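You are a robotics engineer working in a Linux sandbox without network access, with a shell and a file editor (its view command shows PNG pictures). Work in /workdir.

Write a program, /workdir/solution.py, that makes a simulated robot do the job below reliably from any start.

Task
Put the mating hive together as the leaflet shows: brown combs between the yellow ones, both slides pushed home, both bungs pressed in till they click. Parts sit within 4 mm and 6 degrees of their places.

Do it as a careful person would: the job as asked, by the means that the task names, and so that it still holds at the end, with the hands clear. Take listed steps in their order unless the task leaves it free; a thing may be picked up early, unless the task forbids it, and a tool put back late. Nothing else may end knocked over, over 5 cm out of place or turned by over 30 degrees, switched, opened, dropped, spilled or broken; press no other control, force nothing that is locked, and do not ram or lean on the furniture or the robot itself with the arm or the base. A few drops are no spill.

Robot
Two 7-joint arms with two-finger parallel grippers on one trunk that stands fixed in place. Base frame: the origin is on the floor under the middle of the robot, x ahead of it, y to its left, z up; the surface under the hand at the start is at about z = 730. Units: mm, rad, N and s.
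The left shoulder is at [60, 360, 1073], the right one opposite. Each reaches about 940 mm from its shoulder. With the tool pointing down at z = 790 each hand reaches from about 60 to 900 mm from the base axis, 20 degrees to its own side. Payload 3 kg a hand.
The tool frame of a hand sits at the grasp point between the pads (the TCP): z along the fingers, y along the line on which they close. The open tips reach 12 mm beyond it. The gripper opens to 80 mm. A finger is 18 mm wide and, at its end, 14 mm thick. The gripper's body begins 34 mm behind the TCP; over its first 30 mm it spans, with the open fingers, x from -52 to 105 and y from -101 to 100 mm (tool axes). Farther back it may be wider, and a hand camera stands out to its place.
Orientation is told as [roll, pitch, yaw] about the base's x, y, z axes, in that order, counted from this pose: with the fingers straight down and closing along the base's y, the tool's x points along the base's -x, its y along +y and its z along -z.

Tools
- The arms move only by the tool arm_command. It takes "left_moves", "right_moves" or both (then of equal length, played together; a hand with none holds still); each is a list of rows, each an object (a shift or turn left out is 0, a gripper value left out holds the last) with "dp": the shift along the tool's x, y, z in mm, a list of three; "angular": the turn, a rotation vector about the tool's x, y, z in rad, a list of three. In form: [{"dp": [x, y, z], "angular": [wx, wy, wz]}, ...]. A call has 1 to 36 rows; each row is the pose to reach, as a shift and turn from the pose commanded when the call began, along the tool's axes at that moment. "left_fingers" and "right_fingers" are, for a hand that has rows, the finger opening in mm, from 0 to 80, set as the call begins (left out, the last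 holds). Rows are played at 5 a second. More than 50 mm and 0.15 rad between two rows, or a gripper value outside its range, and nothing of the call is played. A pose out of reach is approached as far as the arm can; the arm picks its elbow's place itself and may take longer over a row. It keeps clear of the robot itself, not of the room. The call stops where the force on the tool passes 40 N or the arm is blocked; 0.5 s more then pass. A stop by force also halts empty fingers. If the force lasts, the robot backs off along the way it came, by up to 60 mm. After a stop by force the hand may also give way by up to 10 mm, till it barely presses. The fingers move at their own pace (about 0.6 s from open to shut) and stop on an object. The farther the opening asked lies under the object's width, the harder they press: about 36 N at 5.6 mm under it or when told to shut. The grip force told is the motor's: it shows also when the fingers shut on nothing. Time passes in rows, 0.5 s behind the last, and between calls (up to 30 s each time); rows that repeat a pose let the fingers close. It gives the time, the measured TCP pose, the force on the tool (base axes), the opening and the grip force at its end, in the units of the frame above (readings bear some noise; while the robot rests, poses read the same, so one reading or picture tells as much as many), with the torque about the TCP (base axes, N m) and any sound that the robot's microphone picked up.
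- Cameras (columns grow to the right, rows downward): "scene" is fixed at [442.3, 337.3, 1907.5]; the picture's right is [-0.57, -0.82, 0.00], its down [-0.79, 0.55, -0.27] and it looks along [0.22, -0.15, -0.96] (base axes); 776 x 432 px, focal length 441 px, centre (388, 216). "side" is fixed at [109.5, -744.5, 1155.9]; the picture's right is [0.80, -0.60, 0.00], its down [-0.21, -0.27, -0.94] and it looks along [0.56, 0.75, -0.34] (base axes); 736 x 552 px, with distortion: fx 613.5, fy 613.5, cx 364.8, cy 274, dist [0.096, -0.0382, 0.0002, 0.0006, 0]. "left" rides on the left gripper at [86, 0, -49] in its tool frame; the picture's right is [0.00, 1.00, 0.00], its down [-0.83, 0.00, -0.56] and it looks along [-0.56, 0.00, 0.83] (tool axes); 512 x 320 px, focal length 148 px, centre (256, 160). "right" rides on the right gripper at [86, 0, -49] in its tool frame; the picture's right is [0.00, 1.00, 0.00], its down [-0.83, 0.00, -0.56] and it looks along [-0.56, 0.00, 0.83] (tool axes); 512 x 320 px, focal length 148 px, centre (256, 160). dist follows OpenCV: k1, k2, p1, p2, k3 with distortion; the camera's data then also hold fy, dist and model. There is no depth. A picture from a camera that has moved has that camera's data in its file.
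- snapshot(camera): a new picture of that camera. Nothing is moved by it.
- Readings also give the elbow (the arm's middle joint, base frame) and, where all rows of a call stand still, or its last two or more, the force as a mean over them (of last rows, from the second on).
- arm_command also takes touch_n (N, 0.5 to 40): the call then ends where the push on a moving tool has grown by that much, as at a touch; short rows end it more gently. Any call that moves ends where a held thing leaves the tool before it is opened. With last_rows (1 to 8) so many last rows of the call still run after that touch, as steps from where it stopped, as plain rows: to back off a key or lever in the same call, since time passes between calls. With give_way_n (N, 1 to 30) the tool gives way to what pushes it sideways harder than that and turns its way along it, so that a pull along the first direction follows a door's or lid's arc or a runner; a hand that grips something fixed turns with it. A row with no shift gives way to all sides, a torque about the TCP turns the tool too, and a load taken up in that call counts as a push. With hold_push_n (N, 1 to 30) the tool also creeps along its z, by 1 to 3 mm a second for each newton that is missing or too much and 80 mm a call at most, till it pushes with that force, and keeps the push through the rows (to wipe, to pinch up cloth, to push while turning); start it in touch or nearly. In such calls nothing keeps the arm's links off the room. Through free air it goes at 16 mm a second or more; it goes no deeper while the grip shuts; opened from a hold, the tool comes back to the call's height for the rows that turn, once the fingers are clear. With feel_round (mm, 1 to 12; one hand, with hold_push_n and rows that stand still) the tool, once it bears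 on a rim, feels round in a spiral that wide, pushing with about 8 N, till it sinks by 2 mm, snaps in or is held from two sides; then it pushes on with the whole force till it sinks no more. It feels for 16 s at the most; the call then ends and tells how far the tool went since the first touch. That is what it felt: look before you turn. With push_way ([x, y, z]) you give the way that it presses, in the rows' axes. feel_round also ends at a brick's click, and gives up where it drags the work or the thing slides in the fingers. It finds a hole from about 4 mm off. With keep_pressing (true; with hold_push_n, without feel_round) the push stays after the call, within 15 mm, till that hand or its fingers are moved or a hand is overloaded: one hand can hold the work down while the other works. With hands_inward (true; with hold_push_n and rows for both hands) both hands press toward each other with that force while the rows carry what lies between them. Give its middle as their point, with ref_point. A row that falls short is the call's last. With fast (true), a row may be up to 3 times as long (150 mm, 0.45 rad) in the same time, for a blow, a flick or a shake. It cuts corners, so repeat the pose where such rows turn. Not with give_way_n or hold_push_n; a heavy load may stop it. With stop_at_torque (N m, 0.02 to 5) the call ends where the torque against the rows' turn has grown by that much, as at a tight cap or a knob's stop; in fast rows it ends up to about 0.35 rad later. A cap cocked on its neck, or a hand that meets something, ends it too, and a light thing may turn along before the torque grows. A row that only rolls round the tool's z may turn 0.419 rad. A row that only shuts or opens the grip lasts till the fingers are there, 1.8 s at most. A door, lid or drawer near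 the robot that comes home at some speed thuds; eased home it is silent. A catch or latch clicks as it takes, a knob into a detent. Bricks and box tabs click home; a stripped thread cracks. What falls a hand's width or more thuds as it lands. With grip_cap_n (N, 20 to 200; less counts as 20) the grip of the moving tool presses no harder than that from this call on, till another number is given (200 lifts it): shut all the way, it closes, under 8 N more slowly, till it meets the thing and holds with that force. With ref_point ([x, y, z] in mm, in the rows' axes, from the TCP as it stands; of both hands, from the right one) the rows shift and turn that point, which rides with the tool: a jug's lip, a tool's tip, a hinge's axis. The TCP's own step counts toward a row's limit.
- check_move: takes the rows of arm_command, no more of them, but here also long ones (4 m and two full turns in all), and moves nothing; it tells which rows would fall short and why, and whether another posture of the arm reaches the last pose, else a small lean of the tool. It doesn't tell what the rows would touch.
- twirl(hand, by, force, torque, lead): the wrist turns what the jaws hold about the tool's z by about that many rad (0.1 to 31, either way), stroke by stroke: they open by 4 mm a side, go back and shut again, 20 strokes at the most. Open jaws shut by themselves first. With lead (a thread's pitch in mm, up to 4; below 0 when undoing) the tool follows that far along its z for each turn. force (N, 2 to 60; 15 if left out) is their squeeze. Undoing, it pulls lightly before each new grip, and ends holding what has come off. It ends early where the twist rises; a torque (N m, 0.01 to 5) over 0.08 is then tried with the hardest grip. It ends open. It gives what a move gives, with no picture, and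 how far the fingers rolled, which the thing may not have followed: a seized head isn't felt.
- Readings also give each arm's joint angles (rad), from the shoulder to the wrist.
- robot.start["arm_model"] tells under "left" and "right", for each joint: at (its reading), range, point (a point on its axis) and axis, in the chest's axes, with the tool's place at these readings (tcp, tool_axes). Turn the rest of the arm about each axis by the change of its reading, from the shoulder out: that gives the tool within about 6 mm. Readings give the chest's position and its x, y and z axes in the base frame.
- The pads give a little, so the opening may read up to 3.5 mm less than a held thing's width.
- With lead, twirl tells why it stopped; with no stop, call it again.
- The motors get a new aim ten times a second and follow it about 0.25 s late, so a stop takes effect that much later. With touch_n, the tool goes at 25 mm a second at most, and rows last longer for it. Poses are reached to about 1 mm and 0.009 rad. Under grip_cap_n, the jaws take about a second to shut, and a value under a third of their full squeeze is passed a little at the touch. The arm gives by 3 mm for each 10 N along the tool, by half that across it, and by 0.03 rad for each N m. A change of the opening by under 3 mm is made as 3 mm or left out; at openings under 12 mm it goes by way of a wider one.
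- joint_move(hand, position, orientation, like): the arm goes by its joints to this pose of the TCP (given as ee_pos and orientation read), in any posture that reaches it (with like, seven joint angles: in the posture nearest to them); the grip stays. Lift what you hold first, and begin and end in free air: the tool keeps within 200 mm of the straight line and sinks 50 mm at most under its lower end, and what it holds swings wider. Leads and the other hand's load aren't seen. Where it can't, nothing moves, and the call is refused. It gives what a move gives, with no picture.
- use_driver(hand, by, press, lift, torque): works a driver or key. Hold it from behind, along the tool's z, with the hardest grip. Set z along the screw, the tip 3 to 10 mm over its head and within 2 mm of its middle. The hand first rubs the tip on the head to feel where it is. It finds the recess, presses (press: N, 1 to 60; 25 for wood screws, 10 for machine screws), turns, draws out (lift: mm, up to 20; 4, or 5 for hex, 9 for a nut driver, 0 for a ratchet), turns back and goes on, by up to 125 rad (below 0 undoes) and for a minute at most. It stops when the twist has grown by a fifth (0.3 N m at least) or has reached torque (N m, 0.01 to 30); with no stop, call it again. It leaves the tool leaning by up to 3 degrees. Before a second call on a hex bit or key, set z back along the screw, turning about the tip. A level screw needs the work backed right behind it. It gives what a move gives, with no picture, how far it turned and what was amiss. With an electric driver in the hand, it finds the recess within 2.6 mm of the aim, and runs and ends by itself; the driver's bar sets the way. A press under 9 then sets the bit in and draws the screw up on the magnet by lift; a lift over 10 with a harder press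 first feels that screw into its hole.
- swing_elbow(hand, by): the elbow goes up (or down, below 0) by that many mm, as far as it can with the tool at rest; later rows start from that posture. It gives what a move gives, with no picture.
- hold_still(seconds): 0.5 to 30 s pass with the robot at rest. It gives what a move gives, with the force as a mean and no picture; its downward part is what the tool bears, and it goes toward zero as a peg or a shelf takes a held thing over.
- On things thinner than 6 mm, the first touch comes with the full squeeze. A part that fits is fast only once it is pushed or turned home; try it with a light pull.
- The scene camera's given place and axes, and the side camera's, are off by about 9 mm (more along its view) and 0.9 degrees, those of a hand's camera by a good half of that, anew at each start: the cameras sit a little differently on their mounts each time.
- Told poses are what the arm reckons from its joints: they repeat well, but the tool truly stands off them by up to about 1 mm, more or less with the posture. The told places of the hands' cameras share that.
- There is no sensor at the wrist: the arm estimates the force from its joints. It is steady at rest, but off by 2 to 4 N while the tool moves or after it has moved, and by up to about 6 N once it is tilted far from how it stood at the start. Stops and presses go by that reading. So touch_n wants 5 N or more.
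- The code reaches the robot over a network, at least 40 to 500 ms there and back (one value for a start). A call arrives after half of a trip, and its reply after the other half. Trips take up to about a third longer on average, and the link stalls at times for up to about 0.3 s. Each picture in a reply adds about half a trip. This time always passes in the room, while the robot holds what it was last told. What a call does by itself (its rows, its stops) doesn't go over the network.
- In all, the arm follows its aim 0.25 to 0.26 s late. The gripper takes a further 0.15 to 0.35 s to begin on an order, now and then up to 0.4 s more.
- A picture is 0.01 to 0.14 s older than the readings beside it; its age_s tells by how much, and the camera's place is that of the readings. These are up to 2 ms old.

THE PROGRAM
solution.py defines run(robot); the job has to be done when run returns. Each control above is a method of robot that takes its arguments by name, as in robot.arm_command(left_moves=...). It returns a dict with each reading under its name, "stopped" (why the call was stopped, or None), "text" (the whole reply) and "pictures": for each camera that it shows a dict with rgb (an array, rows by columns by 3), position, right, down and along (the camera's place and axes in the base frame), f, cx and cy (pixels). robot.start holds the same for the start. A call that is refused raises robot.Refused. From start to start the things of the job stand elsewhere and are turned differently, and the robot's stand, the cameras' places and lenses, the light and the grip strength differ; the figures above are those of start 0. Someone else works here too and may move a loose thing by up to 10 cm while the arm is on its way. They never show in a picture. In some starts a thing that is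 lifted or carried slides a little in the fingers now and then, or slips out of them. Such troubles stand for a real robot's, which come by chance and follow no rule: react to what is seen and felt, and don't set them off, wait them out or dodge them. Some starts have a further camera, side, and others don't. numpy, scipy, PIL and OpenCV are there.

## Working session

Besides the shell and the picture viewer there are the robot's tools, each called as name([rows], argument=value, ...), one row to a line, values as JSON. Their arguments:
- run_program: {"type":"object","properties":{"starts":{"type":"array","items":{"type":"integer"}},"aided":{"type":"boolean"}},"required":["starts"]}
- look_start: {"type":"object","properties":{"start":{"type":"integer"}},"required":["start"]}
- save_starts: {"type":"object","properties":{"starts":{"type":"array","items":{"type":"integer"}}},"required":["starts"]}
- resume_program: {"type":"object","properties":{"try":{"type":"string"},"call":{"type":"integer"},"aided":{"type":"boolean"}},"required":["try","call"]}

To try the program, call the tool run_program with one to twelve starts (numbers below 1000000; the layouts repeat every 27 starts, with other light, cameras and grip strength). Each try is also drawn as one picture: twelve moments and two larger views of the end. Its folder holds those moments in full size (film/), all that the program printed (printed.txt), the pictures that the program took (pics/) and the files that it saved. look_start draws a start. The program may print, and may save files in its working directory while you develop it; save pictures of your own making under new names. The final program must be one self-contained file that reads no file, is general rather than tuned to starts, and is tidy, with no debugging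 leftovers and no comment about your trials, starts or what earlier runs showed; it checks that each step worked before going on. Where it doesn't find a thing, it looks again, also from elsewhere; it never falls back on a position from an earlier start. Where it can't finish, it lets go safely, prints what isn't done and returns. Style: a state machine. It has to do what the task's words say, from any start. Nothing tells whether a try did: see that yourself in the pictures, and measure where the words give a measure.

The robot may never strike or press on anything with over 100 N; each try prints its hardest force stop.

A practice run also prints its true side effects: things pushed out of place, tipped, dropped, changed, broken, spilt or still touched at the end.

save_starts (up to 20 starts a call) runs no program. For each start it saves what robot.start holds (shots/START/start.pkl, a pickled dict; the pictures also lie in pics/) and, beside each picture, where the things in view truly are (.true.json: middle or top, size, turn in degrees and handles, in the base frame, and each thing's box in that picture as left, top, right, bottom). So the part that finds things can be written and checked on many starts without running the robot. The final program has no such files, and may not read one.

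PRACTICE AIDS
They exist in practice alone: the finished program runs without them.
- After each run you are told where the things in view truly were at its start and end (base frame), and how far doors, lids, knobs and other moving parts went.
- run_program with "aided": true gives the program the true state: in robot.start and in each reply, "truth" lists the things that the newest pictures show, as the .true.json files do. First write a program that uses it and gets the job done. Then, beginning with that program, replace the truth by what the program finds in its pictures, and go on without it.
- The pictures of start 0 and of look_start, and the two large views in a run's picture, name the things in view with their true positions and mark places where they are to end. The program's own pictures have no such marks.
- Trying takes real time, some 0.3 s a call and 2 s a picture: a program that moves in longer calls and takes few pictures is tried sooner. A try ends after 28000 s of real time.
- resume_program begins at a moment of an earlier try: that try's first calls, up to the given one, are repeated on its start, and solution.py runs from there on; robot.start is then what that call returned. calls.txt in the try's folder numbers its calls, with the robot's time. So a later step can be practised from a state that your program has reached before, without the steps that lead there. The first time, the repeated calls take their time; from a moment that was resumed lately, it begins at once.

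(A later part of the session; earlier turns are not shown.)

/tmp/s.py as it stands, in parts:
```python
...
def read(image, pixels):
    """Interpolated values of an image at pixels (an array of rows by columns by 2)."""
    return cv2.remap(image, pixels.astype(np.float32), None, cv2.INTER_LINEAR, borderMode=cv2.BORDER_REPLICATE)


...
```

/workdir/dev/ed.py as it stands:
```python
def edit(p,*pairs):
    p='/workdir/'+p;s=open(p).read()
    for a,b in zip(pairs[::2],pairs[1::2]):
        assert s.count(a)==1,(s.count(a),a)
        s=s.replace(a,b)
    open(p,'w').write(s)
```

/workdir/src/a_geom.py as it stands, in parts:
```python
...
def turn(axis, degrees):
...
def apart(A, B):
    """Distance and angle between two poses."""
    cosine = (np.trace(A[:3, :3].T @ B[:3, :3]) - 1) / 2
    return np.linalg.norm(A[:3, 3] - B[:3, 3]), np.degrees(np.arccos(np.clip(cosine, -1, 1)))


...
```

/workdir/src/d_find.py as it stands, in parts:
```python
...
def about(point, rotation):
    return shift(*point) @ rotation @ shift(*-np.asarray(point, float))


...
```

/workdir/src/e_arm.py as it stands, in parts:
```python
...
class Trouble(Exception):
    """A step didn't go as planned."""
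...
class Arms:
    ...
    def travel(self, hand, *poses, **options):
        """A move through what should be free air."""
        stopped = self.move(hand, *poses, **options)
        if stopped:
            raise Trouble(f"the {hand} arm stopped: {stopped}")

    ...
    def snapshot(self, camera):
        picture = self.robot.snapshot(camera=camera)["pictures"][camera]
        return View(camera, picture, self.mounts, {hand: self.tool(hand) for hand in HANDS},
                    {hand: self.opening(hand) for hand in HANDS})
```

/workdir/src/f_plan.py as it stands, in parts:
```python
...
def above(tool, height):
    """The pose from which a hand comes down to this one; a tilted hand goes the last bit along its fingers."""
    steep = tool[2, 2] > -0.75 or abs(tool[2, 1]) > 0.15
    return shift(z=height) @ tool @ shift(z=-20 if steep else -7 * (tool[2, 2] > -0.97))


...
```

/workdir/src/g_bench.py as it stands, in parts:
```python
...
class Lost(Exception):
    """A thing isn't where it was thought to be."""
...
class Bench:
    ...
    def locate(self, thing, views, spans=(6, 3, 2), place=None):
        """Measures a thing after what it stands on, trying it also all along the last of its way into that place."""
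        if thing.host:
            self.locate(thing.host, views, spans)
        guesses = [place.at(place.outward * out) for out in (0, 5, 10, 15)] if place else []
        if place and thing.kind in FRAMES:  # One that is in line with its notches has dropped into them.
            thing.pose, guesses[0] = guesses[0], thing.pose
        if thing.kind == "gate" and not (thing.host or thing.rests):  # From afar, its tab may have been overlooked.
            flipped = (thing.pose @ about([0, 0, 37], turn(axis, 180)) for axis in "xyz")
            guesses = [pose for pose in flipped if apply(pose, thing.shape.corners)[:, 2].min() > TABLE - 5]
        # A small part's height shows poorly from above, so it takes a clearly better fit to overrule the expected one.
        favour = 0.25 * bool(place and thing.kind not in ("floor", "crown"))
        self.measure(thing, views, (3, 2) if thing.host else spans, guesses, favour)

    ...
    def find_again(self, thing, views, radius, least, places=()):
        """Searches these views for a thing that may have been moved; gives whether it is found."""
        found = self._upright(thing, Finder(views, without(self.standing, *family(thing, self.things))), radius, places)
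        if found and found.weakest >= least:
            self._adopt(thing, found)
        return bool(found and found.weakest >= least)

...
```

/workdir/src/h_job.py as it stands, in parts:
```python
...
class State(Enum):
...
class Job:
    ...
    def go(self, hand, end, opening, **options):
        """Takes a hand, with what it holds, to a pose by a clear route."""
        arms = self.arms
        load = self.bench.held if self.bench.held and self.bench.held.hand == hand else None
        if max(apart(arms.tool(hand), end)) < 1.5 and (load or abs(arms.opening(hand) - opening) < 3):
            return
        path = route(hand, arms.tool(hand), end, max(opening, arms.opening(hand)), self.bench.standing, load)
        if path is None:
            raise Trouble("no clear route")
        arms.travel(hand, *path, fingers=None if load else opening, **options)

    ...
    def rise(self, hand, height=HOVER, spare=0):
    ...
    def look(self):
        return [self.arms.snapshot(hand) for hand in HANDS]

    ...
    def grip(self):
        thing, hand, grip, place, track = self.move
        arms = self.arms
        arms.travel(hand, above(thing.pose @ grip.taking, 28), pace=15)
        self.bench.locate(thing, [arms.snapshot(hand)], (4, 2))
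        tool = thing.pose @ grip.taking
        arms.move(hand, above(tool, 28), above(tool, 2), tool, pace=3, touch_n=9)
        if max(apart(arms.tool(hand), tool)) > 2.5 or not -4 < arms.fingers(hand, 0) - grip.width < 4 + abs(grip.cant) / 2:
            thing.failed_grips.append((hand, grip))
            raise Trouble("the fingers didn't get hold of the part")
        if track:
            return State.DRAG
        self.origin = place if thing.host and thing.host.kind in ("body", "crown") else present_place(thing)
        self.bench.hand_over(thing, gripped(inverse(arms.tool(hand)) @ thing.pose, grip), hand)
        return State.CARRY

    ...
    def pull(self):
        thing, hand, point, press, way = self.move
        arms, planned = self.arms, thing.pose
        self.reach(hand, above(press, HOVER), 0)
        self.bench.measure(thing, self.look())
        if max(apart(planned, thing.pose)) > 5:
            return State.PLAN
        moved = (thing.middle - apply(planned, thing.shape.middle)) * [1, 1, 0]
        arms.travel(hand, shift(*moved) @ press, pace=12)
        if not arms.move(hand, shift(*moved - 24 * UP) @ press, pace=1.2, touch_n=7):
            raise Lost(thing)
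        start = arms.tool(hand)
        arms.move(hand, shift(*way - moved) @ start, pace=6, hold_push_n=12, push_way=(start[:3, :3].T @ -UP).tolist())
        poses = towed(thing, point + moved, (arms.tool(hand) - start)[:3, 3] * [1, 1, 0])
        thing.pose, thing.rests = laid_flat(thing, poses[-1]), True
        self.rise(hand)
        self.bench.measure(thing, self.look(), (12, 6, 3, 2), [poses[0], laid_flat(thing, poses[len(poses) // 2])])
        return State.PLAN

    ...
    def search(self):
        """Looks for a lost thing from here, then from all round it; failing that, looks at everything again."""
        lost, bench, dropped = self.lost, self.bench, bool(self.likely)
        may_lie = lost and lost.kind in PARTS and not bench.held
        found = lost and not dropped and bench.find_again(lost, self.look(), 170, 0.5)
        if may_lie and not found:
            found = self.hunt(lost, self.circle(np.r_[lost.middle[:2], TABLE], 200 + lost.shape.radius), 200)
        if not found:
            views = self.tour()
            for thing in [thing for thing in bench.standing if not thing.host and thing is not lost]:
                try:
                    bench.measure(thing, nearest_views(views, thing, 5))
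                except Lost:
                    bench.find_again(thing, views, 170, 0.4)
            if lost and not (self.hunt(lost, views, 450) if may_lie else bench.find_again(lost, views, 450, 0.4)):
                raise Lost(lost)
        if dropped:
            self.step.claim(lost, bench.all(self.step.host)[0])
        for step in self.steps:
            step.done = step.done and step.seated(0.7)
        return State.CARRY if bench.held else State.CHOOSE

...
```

```bash
cd /workdir && cp -r src src_bak_9 && cat > /tmp/e.py <<'E'
exec(open('dev/ed.py').read())
edit('src/g_bench.py','''        if thing.kind == "gate" and not (thing.host or thing.rests):  # From afar, its tab may have been overlooked.
            flipped = (thing.pose @ about([0, 0, 37], turn(axis, 180)) for axis in "xyz")
''','''        if thing.kind == "gate" and not thing.host:  # From afar, its tab may have been overlooked.
            flipped = (thing.pose @ about([0, 0, 37], turn(axis, 180)) for axis in ("x" if thing.rests else "xyz"))
''')
edit('src/h_job.py','''        arms = self.arms
        arms.travel(hand, above(thing.pose @ grip.taking, 28), pace=15)
        self.bench.locate(thing, [arms.snapshot(hand)], (4, 2))
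        tool = thing.pose @ grip.taking
''','''        arms, planned = self.arms, thing.pose
        arms.travel(hand, above(planned @ grip.taking, 28), pace=15)
        self.bench.locate(thing, [arms.snapshot(hand)], (4, 2))
        if apart(planned, thing.pose)[1] > 30:
            self.rise(hand, 45)
            return State.PLAN
        tool = thing.pose @ grip.taking
''','''            raise Trouble("the fingers didn't get hold of the part")
''','''            raise Lost(thing) if len(thing.failed_grips) % 2 == 0 else Trouble("the fingers didn't get hold of the part")
''','''        found = lost and not dropped and bench.find_again(lost, self.look(), 170, 0.5)
''','''        found = lost and not (dropped or may_lie and lost.failed_grips) and bench.find_again(lost, self.look(), 170, 0.5)
''')
E
python /tmp/e.py; grep -n "def apart" -A6 src/a_geom.py; grep -n "failed_grips" src/*.py; cat runs/049_start288/calls.txt | sed -n '60,70p'; cat mk2
```

```text
94:def apart(A, B):
95-    """Distance and angle between two poses."""
96-    cosine = (np.trace(A[:3, :3].T @ B[:3, :3]) - 1) / 2
97-    return np.linalg.norm(A[:3, 3] - B[:3, 3]), np.degrees(np.arccos(np.clip(cosine, -1, 1)))
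98-
99-
100-def between(A, B, share):
src/b_model.py:91:        self.false_alarms, self.failed_grips = 0, []
src/f_plan.py:253:            among = [(1.5 * self.thing.failed_grips.count((hand, grip)), hand, grip) for hand in HANDS for grip in self.grips]
src/f_plan.py:265:        tools, failed = [(grip, self.pose @ grip.taking) for grip in self.canted], self.thing.failed_grips
src/h_job.py:287:            thing.failed_grips.append((hand, grip))
src/h_job.py:288:            raise Lost(thing) if len(thing.failed_grips) % 2 == 0 else Trouble("the fingers didn't get hold of the part")
src/h_job.py:433:            held.failed_grips.append((held.hand, self.move.grip))
src/h_job.py:452:        found = lost and not (dropped or may_lie and lost.failed_grips) and bench.find_again(lost, self.look(), 170, 0.5)
60 154.1 s snapshot
61 154.6 s snapshot
62 157.1 s arm_command
63 157.3 s snapshot
64 157.6 s snapshot
65 167.2 s arm_command
66 172.2 s arm_command
67 172.4 s snapshot
68 172.7 s snapshot
69 174.7 s arm_command
70 174.9 s snapshot
#!/bin/bash
# ./mk2 "dict(resume=('runs/016_start0',80),stop='feeder')"
cd /workdir; (cat src/[a-y]*.py; echo; echo "CFG=${1:-dict()}"; cat dev/dbg2.py) > solution.py; python -m py_compile solution.py
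```

```bash
cd /workdir && cat src/e_arm.py; cat dev/dbg2.py
```

```text
# ---------------------------------------------------------------- the arms

SIDE = {"left": 1, "right": -1}
OTHER = {"left": "right", "right": "left"}
UPPER_ARM, FOREARM, WRIST_OFFSET, HAND_LENGTH = 326.6, 392.8, 88.0, 207.0
FULL_STRETCH = 713.0
TWIST_RANGE = (-195.0, 105.0)
PARKING = (490, 400, 1060, -50, 15)  # Where the left hand waits (x, y, z, yaw, tilt); mirrored for the right one.
OUT_OF_REACH = "out of reach"


class Trouble(Exception):
    """A step didn't go as planned."""


def tool_pose(x, y, z, yaw=0.0, tilt=0.0):
    """Fingers down, turned by yaw, and tilted away from the hand camera's side."""
    return shift(x, y, z) @ turn("z", yaw) @ turn("y", -tilt) @ TOOL_DOWN


class Posture:
    """How an arm with its elbow up reaches a tool pose."""

    def __init__(self, hand, tool):
        self.hand, self.tool = hand, tool
        self.shoulder = np.array([60.0, 360.0 * SIDE[hand], 1073.0])
        z = tool[:3, 2]
        flange = tool[:3, 3] - HAND_LENGTH * z
        forearm = (flange - self.shoulder) * [1, 1, 0]
        for _ in range(5):
            link = forearm - (forearm @ z) * z
            self.link = link / (np.sqrt(link @ link) + 1e-9)
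            self.wrist = flange - WRIST_OFFSET * self.link
            line = self.wrist - self.shoulder
            self.stretch, level = np.sqrt(line @ line), np.hypot(line[0], line[1])
            cosine = (FOREARM ** 2 + self.stretch ** 2 - UPPER_ARM ** 2) / (2 * FOREARM * self.stretch)
            slope = np.arctan2(line[2], level) - np.arccos(min(cosine, 1))
            outward = line * [1, 1, 0] / level
            forearm = outward * np.cos(slope - 0.212) + UP * np.sin(slope - 0.212)
        self.elbow = self.wrist - FOREARM * (outward * np.cos(slope) + UP * np.sin(slope))
        self.bend = np.degrees(np.arccos(np.clip(forearm @ z, -1, 1)))
        lift = outward * -np.sin(slope - 0.212) + UP * np.cos(slope - 0.212)
        self.roll = np.degrees(np.arccos(np.clip(-unit(z - (z @ forearm) * forearm) @ lift, -1, 1)))
        turned = np.degrees(np.arctan2(-self.link @ tool[:3, 1], -self.link @ tool[:3, 0])) * SIDE[hand]
        self.twist = (turned + 225) % 360 - 225
        waiting = (PARKING[0], -PARKING[1] * SIDE[hand])
        self.room = min(np.hypot(*(point[:2] - waiting)) for point in (tool[:3, 3], flange, self.wrist))

    @property
    def feasible(self):
        return (330 < self.stretch < FULL_STRETCH and 8 < self.bend < 160 and self.roll < 95 and self.room > 250
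                and TWIST_RANGE[0] < self.twist < TWIST_RANGE[1])

    @property
    def strain(self):
        """Zero for an easy posture, about one next to a limit."""
        excess = [(self.stretch - 680) / 30, (35 - self.bend) / 25, (self.roll - 45) / 40,
                  (self.twist - 80) / 30, (-170 - self.twist) / 30]
        return float((np.maximum(excess, 0) ** 2).sum())

    def balls(self):
        """Centres and radii of balls that cover the wrist and the forearm."""
        flange = self.wrist + WRIST_OFFSET * self.link
        centres = [flange + self.tool[:3, 2] * k for k in (-30, 30, 85)] + list(np.linspace(self.wrist, self.elbow, 6))
        return np.array(centres), np.array([58, 58, 56, 85, 80, 72, 72, 72, 80])

    def twisted(self, twist):
        return self.tool @ turn("z", (self.twist - twist) * SIDE[self.hand])


def within_reach(hand, tool, spare=2.0):
    """The pose, drawn in toward the shoulder if it is too far out."""
    for _ in range(2):
        posture = Posture(hand, tool)
        excess = max(posture.stretch - FULL_STRETCH + spare, 0)
        tool = shift(*(unit((posture.shoulder - posture.wrist) * [1, 1, 0]) * excess)) @ tool
    return tool


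def sweep(hand, start, end, step=20.0):
    """Poses from start to end on a straight line, turning the way round that the wrist allows."""
    twists = Posture(hand, start).twist, Posture(hand, end).twist
    axis = np.cross(start[:3, 2], end[:3, 2])
    tip = unit(axis) * np.arctan2(np.linalg.norm(axis), start[:3, 2] @ end[:3, 2])
    count = int(max(apart(start, end)[0] / step, abs(twists[1] - twists[0]) * 4 / step,
                    np.degrees(np.linalg.norm(tip)) * 4 / step)) + 1
    poses = []
    for share in np.arange(1, count) / count:
        tool = twist(np.r_[0, 0, 0, tip * share]) @ start
        tool[:3, 3] = start[:3, 3] + (end[:3, 3] - start[:3, 3]) * share
        poses.append(Posture(hand, within_reach(hand, tool)).twisted(twists[0] + (twists[1] - twists[0]) * share))
    return poses + [end]


def paced(start, poses, pace, spin):
    """Rows along a path of poses: at most pace mm and spin degrees each, eased at both ends."""
    path = [start] + list(poses)
    marks = np.cumsum([0] + [max(d / pace, a / spin, 1e-6) for d, a in map(apart, path, path[1:])])
    count = int(np.ceil(marks[-1] + min(marks[-1], 2.0)))
    speeds = np.minimum(np.minimum(np.arange(1, count + 1), np.arange(count, 0, -1)) / 3, 1)
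    rows = []
    for mark in np.cumsum(speeds) / speeds.sum() * marks[-1]:
        k = min(max(np.searchsorted(marks, mark), 1), len(marks) - 1)
        rows.append(between(path[k - 1], path[k], (mark - marks[k - 1]) / (marks[k] - marks[k - 1])))
    return rows


class Arms:
    """The robot's controls in terms of poses in the base frame."""

    def __init__(self, robot):
        self.robot, self.reply = robot, robot.start
        self.mounts = {camera: np.eye(4) for camera in HANDS}
        self.aims = {hand: self.tool(hand) for hand in HANDS}
        self.clicks = 0

    def tool(self, hand):
        axes = Rotation.from_euler("xyz", self.reply[hand + "_orientation"]).as_matrix()
        return frame(self.reply[hand + "_ee_pos"], axes) @ TOOL_DOWN

    def opening(self, hand):
        return self.reply[hand + "_opening"]

    def wound_up(self, hand):
        """Whether the shoulder's joints have crept far round against each other, or the wrist has turned over."""
        swing, _, swivel, _, roll, *_ = self.reply[hand + "_joint angles"]
        return max(abs(swing), abs(swivel)) > 1.3 or abs(roll) > 2.2

    def raise_elbow(self, hand):
        """With the elbow back and out to the side, the shoulder would wind itself up on the next long reach."""
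        _, nod, swivel, *_ = self.reply[hand + "_joint angles"]
        if nod < 0 and abs(np.sin(nod) * np.sin(swivel)) > 0.28 and not self.wound_up(hand):
            self.reply = self.robot.swing_elbow(hand=hand, by=45)
            self.aims[hand] = self.tool(hand)

    def unwind(self, hand):
        """Changes to the plain posture for the present pose; gives whether that was possible."""
        swing, nod, swivel, elbow, _, bend, _ = self.reply[hand + "_joint angles"]
        heading, spin = np.radians([wrap(np.degrees(swing + swivel)), Posture(hand, self.tool(hand)).twist])
        like = [heading, nod * np.cos(swivel), 0.0, elbow, 0.0, max(bend, 0.5), spin]
        try:
            self.reply = self.robot.joint_move(hand=hand, position=list(self.reply[hand + "_ee_pos"]), like=like,
                                               orientation=list(self.reply[hand + "_orientation"]))
        except self.robot.Refused:
            return False
        self.aims[hand] = self.tool(hand)
        return True

    def play(self, hand, rows, fingers=None, **options):
        """Plays rows of poses; gives the reason if the arm stopped on the way."""
        for first in range(0, len(rows), 36):
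            batch = rows[first:first + 36]
            steps = [untwist(inverse(self.aims[hand]) @ row) for row in batch]
            order = {hand + "_moves": [{"dp": s[:3].tolist(), "angular": s[3:].tolist()} for s in steps]}
            if fingers is not None:
                order[hand + "_fingers"] = float(fingers)
            self.reply = self.robot.arm_command(**order, **options)
            self.clicks += any(line.startswith("heard") and ("snap" in line or "click" in line)
                               for line in self.reply["text"].splitlines())
            miss = max(apart(self.tool(hand), batch[-1]))
            stopped = self.reply["stopped"] or (OUT_OF_REACH if OUT_OF_REACH in self.reply["text"] and miss > 6 else None)
            # Rows count from the commanded pose, round which the joints' friction scatters the measured one.
            self.aims[hand] = between(batch[-1], self.tool(hand), 1.0 if stopped or miss > 3 else 0.3)
            if stopped:
                return stopped
        return None

    def move(self, hand, *poses, pace=35.0, spin=6.0, **options):
        rows = paced(self.aims[hand], poses, pace, spin)
        return self.play(hand, rows + rows[-1:], **options)

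    def travel(self, hand, *poses, **options):
        """A move through what should be free air."""
        stopped = self.move(hand, *poses, **options)
        if stopped:
            raise Trouble(f"the {hand} arm stopped: {stopped}")

    def fingers(self, hand, opening):
        """Sets the fingers, once more if a stop halted them; gives the opening reached."""
        for _ in range(3):
            if not self.play(hand, [self.aims[hand]] * 4, fingers=opening):
                break
        return self.opening(hand)

    def snapshot(self, camera):
        picture = self.robot.snapshot(camera=camera)["pictures"][camera]
        return View(camera, picture, self.mounts, {hand: self.tool(hand) for hand in HANDS},
                    {hand: self.opening(hand) for hand in HANDS})

# ---- development harness
import re,sys,pickle,time,json,os,traceback
KIND={'hive body':'body','floor slide':'floor','entrance slide':'gate','queen grid':'grid','syrup feeder':'feeder','foundation frame':'foundation','comb frame':'comb','crown board':'crown','hive roof':'roof','cork bung':'bung','slotted block':'block','frame rack':'rack'}
class D: n=0;log=[];truth=[];job=None;clock=0;base=0;last={}
def fmt(T): return '(%.1f %.1f %.1f y%.1f l%.1f)'%(*T[:3,3],yaw_of(T),lean_of(T))
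def freeze(things): return [(t.kind,t.pose,t.rests,things.index(t.host) if t.host in things else None,t.hand) for t in things]
def thaw(L):
    th=[Thing(k,p,r) for k,p,r,_,_ in L]
    for t,e in zip(th,L): t.host=None if e[3] is None else th[e[3]];t.hand=e[4]
    return th
class Spy:
    def __init__(s,robot): s.r=robot;s.start=robot.start;s.Refused=robot.Refused
    def __getattr__(s,name):
        def call(**k):
            if D.n>CFG.get('calls',1300) or D.clock>CFG.get("clock",2800) or time.process_time()>2000: raise SystemError('WATCHDOG')
            D.n+=1;r=getattr(s.r,name)(**k);D.clock=r.get('clock',D.clock)
            L=r.get('truth');L=L['things'] if isinstance(L,dict) else L
            if name=='snapshot' and L:
                if D.last.get('n')!=D.n-1:D.truth=[]
                D.truth+=[t for t in L if t not in D.truth];D.last['n']=D.n
            if name=='arm_command':
                h='left' if 'left_moves' in k else 'right'
                ex=[l[:170] for l in r['text'].splitlines() if not l.startswith(('stops so far','left_','right_','clock','chest','left j','right j')) and l.strip()];ex=[re.sub('the force on the tool changed by as much.*','TOUCH',l) for l in ex]
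                o={a:b for a,b in k.items() if 'moves' not in a and a!='push_way'}
                print('     #%d %.0fs %s %dr %s %s F%s op%.1f'%(D.n,D.clock,h[0],len(k[h+'_moves']),o or '',r[h+'_ee_pos'],r[h+'_wrist_force'],r[h+'_opening']),ex or '','q%.1f,%.1f'%tuple(r[h+'_joint angles'][0:3:2]) if abs(r[h+'_joint angles'][2])>1 else '')
            elif name!='snapshot':print('     #%d NOTE'%D.n,name,r[k['hand']+'_joint angles'],r['stopped'])
            return r
        return call
_snap=Arms.snapshot
def snapshot(self,camera):
    v=_snap(self,camera)
    e=dict(camera=camera,told=v.told,f=v.f,centre=v.centre,tools=v.tools,openings=v.openings,rgb=v.raw,mounts=dict(v.mounts),clock=D.clock,call=D.n,truth=list(D.truth),things=freeze(D.job.bench.things))
    os.makedirs('views',exist_ok=True);pickle.dump(e,open('views/%d.pkl'%D.n,'wb'));v.n=D.n
    return v
Arms.snapshot=snapshot
_vi=View.__init__
def vi(self,camera,picture,*a):
    _vi(self,camera,picture,*a);self.raw=picture['rgb']
View.__init__=vi
def versus(t,pose):
    m=apply(pose,t.shape.middle);c=[u for u in D.truth if KIND.get(u['name'])==t.kind]
    if not c:return ''
    u=min(c,key=lambda u:np.linalg.norm(m-u['centre']))
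    return 'err%s yaw%d/%d tilt%d'%((m-u['centre']).round(1),yaw_of(pose),u['yaw'],u['tilt'])
def spy_measure(name):
    f=getattr(Bench,name)
    def measure(self,t,views,*a,**k):
        b=t.pose
        try: return f(self,t,views,*a,**k)
        finally:
            d=apply(t.pose,t.shape.middle)-apply(b,t.shape.middle)
            print('   see v%s %s%s m%.2f w%.2f n%d g%.1f d%s %.1fdeg %s'%([v.n for v in views][-2:],t.kind,'(held)'*bool(t.hand),t.match,t.weakest,t.seen,t.grain,d.round(1),apart(b,t.pose)[1],versus(t,views[0].place(t))))
    setattr(Bench,name,measure)
spy_measure('measure');spy_measure('measure_held')
_ff=Bench.find_fallen
def find_fallen(self,t,views,*a):
    r=_ff(self,t,views,*a);print('   fallen v%s'%[v.n for v in views],t.kind,fmt(t.pose),'m%.2f w%.2f p%.2f'%(t.match,t.weakest,D.p),versus(t,t.pose),r);return r
Bench.find_fallen=find_fallen
_hf=Hunt.find
def hf(self,*a):
    r=_hf(self,*a);D.p=r.paint;return r
Hunt.find=hf
def wrap_state(st):
    f=getattr(Job,st.name.lower())
    def g(self):
        D.tr=getattr(D,'tr',0)+1
        if D.tr>900 or self.step.setbacks>CFG.get('sb',4): raise SystemError('WATCHDOG')
        print('%s [%s] #%d %.0fs cpu%.0f'%(st.name,self.step.name,D.n,D.clock,time.process_time()))
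        if st is State.PLAN or st is State.CHOOSE:
            th=self.bench.things;os.makedirs('state',exist_ok=True)
            pickle.dump(dict(things=freeze(th),steps=[(th.index(s.thing) if s.thing in th else None,s.done) for s in self.steps],clicked=[s.clicked for s in self.steps],reviews=list(self.reviews),edge=Planner.edge,mounts=dict(self.arms.mounts)),open('state/%d.pkl'%D.n,'wb'))
            if st is State.PLAN and CFG.get('stop')==self.step.name and self.next_step() is self.step:return State.END
        if st is State.RECOVER:
            self.arms.snapshot('scene');D.truth=D.truth[:];print('   TRUE',[(KIND.get(u['name']),u['centre'],u['yaw'],u['tilt']) for u in D.truth if KIND.get(u['name'],'') in(self.step.kind,self.lost and self.lost.kind)])
        r=f(self)
        if st is State.PLAN and isinstance(self.move,Pull):
            m=self.move;print('   plan PULL',m.thing.kind,m.hand,fmt(m.thing.pose),m.point.round(),m.way.round(),'tilt %.0f'%(180-lean_of(m.press)))
        if st is State.PLAN and isinstance(self.move,Transfer):
            m=self.move;print('   plan',m.thing.kind,m.hand,fmt(m.thing.pose),'->',fmt(m.place.at()),'grip',m.grip.pose[:3,3].round(),'cant %d'%m.grip.cant if m.grip.cant else '','tilt %.0f'%(180-lean_of(m.place.at()@m.grip.pose)))
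        if st is State.SEARCH and self.lost:print('   found',self.lost.kind,fmt(self.lost.pose),'m%.2f w%.2f'%(self.lost.match,self.lost.weakest),versus(self.lost,self.lost.pose))
        if st is State.SURVEY:
            for t in self.bench.things:print('   ',t.kind,fmt(t.pose),'m%.2f w%.2f p%.2f'%(t.match,t.weakest,t.paint),versus(t,t.pose))
        return r
    setattr(Job,st.name.lower(),g)
for _s in State:
    if _s is not State.END:wrap_state(_s)
_sd=Step.seated
def seated(self,*a):
    r=_sd(self,*a);print('   miss %s out %.1f aside %.1f deg %.1f'%(self.kind,*self.misses()),r);return r
Step.seated=seated
def run(robot):
    sys.stdout=open('log.txt','w',buffering=1);np.set_printoptions(suppress=True,linewidth=200)
    job=D.job=Job(Spy(robot));state=State.SURVEY;job.arms.mounts['scene']=np.eye(4)
    if CFG.get('resume') and robot.start['clock']>1:
        d,n=CFG['resume'];D.n=n;S=pickle.load(open('/workdir/%s/state/%d.pkl'%(d,n),'rb'))
        th=job.bench.things=thaw(S['things']);job.arms.mounts.update(S['mounts']);state=State.CHOOSE
        for s,(i,done),c in zip(job.steps,S['steps'],S.get('clicked',[True]*13)):s.thing=None if i is None else th[i];s.done=done;s.clicked=c and s.thing is not None
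        job.reviews=S.get('reviews',job.reviews);Planner.edge=S.get('edge',511.)
    try: job.run(state)
    except Exception: print(traceback.format_exc())
```

```bash
cd /workdir && ./mk2 "dict(calls=1500, sb=12, clock=3200, resume=('runs/049_start288',64), stop='queen grid')" && grep -n 'Step("' src/f_plan.py | head -20; ls runs/049_start288/state | head -20
```

```text
677:    return ([Step("floor slide", "floor", shift(0, -69, 8.7), [(0, -134, 25), 134, 70, 14], (128, 119), outward=(0, -1, 0)),
678:             Step("entrance slide", "gate", shift(-139, 0, 16.5), [(-10, 0, 66), 62, 0], (53, 47)),
679:             Step("queen grid", "grid", shift(GROOVE, 0, 17), [120, 0], (94, 87)),
680:             Step("feeder", "feeder", shift(95.5, 0, 17), [120, 0], (108, 90))]
682:            + [Step("yellow frame by the grid", "foundation", shift(NOTCHES[4], 0, 29), [108, 7.5], (14, 8)),
683:               Step("yellow frame by the entrance", "foundation", shift(NOTCHES[0], 0, 29), [108, 11.5], (14, 12)),
684:               Step("crown board", "crown", shift(0, 0, 125), [20, 0], (3, 2))]
686:            + [Step("roof", "roof", shift(0, 0, 111.5), [52, 0], (22, 17), (14, 9))])
107.pkl
140.pkl
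149.pkl
183.pkl
192.pkl
226.pkl
24.pkl
46.pkl
54.pkl
64.pkl
98.pkl
```

resume_program(try="049_start288", call=64, aided=true)

```text
start 288: the program ran to its end; ended at 274 s after 54 calls; force stops 0; side effects: none; picture: runs/050_start288/film.png
truly, at the start (base frame, mm): hive body middle [813.0, 20.0, 792.0], turned -91.0 degrees; floor slide middle [612.0, 26.0, 740.0], turned -90.0 degrees; entrance slide middle [632.0, -141.0, 743.0], turned -88.0 degrees; queen grid middle [682.0, -262.0, 788.0], turned -81.0 degrees; syrup feeder middle [601.0, -336.0, 779.0], turned -96.0 degrees; foundation frame middle [626.0, 299.0, 794.0], turned -87.0 degrees; comb frame middle [619.0, 419.0, 794.0], turned -87.0 degrees; comb frame middle [624.0, 339.0, 794.0], turned -87.0 degrees; comb frame middle [628.0, 259.0, 794.0], turned -87.0 degrees; foundation frame middle [621.0, 379.0, 794.0], turned -87.0 degrees; crown board middle [819.0, 379.0, 743.0], turned -86.0 degrees; hive roof middle [943.0, -355.0, 775.0], turned 22.0 degrees; cork bung middle [597.0, -419.0, 741.0], turned 163.0 degrees; cork bung middle [686.0, -447.0, 741.0], turned -12.0 degrees; frame rack middle [624.0, 339.0, 783.0], turned -87.0 degrees; slotted block middle [678.0, -236.0, 743.0], turned -81.0 degrees
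truly, at the end (base frame, mm): hive body middle [818.0, 20.0, 792.0], turned -91.0 degrees; floor slide middle [796.0, 1.0, 748.0], turned -91.0 degrees; entrance slide middle [819.0, 152.0, 785.0], turned -91.0 degrees; queen grid middle [682.0, -262.0, 788.0], turned -81.0 degrees; syrup feeder middle [601.0, -336.0, 779.0], turned -96.0 degrees; foundation frame middle [626.0, 299.0, 794.0], turned -87.0 degrees; comb frame middle [619.0, 419.0, 794.0], turned -87.0 degrees; comb frame middle [624.0, 339.0, 794.0], turned -87.0 degrees; comb frame middle [628.0, 259.0, 794.0], turned -87.0 degrees; foundation frame middle [621.0, 379.0, 794.0], turned -87.0 degrees; crown board middle [819.0, 379.0, 743.0], turned -86.0 degrees; hive roof middle [943.0, -355.0, 775.0], turned 22.0 degrees; cork bung middle [597.0, -419.0, 741.0], turned 163.0 degrees; cork bung middle [686.0, -447.0, 741.0], turned -12.0 degrees; leaflet middle [1027.0, 237.0, 863.0], turned -86.0 degrees; frame rack middle [624.0, 339.0, 783.0], turned -87.0 degrees
```

```bash
cd /workdir && dev/lg 050_start288 64 30; ./mk2 "dict(calls=1500, sb=12, clock=3200)"
```

```text
CHOOSE [floor slide] #64 0s cpu1
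PLAN [entrance slide] #64 0s cpu1
   plan gate right (658.4 -60.5 732.0 y128.6 l90.0) -> (622.0 18.5 732.0 y-150.0 l90.0) grip [-18.   0.  66.]  tilt 12
APPROACH [entrance slide] #64 0s cpu1
     #66 170s r 20r {fingers: 34.0} [660.4, -125.2, 818.5] F[1.3, -0.2, -0.1] op34.4  
   see v[67, 68] gate m0.79 w0.66 n116 g1.2 d[-2.8 -0.8 -0. ] 179.2deg err[-1.4 -0.2 -0.2] yaw158/-88 tilt90
PLAN [entrance slide] #68 170s cpu2
   plan gate right (659.0 -135.2 732.0 y158.1 l90.0) -> (622.0 18.5 732.0 y-150.0 l90.0) grip [-16.   0.  66.]  tilt 0
APPROACH [entrance slide] #68 170s cpu2
     #69 174s r 6r {fingers: 34.0} [655.8, -69.2, 817.8] F[0.5, -1.3, -0.3] op34.4  
   see v[70, 71] gate m0.78 w0.64 n120 g1.1 d[ 0.1  0.4 -0. ] 0.0deg err[-1.3  0.2 -0.2] yaw151/-88 tilt90
GRIP [entrance slide] #71 174s cpu2
     #72 176s r 6r  [655.9, -69.4, 776.0] F[0.5, -1.5, -0.1] op34.4  
   see v[73] gate m0.75 w0.59 n98 g0.7 d[ 0.4  0.1 -0. ] 0.0deg err[-0.9  0.3 -0.2] yaw136/-88 tilt90
     #74 180s r 13r {touch_n: 9} [656.1, -69.4, 747.4] F[0.9, -0.2, -0.2] op34.4  
     #75 182s r 4r {fingers: 0.0} [656.1, -69.3, 747.6] F[0.8, -0.2, 0.0] op18.0  
CARRY [entrance slide] #75 182s cpu2
     #76 184s r 8r  [655.7, -69.0, 769.6] F[0.1, -0.8, -0.9] op18.0  
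     #77 190s r 27r  [565.4, -15.6, 765.3] F[-0.3, 0.0, -0.3] op18.0  
INSERT [entrance slide] #77 190s cpu2
   see v[78, 79] gate(held) m0.75 w0.67 n106 g0.6 d[-2.   1.   0.6] 0.5deg err[-2.2  1.6 -1.1] yaw-153/43 tilt90
     #80 192s r 6r {touch_n: 10} [567.5, -16.2, 754.3] F[0.0, -0.9, 0.3] op18.0  
     #81 195s r 10r {touch_n: 7} [568.0, -15.4, 747.4] F[0.5, -0.4, 2.7] op18.0  
RELEASE [entrance slide] #81 195s cpu2
     #82 197s r 4r {fingers: 34.0} [567.9, -16.4, 746.5] F[0.0, -0.1, -0.3] op34.1  
     #83 199s r 6r  [567.4, -16.3, 791.3] F[0.2, 0.3, -0.5] op34.1  
CHECK [entrance slide] #83 199s cpu2
   see v[84, 85] gate m0.76 w0.68 n126 g0.9 d[ 0.5 -0.9 -0. ] 0.1deg err[-1.5  0.1 -0.2] yaw-115/29 tilt90
CHOOSE [entrance slide] #85 199s cpu2
PLAN [entrance slide] #85 199s cpu2
```

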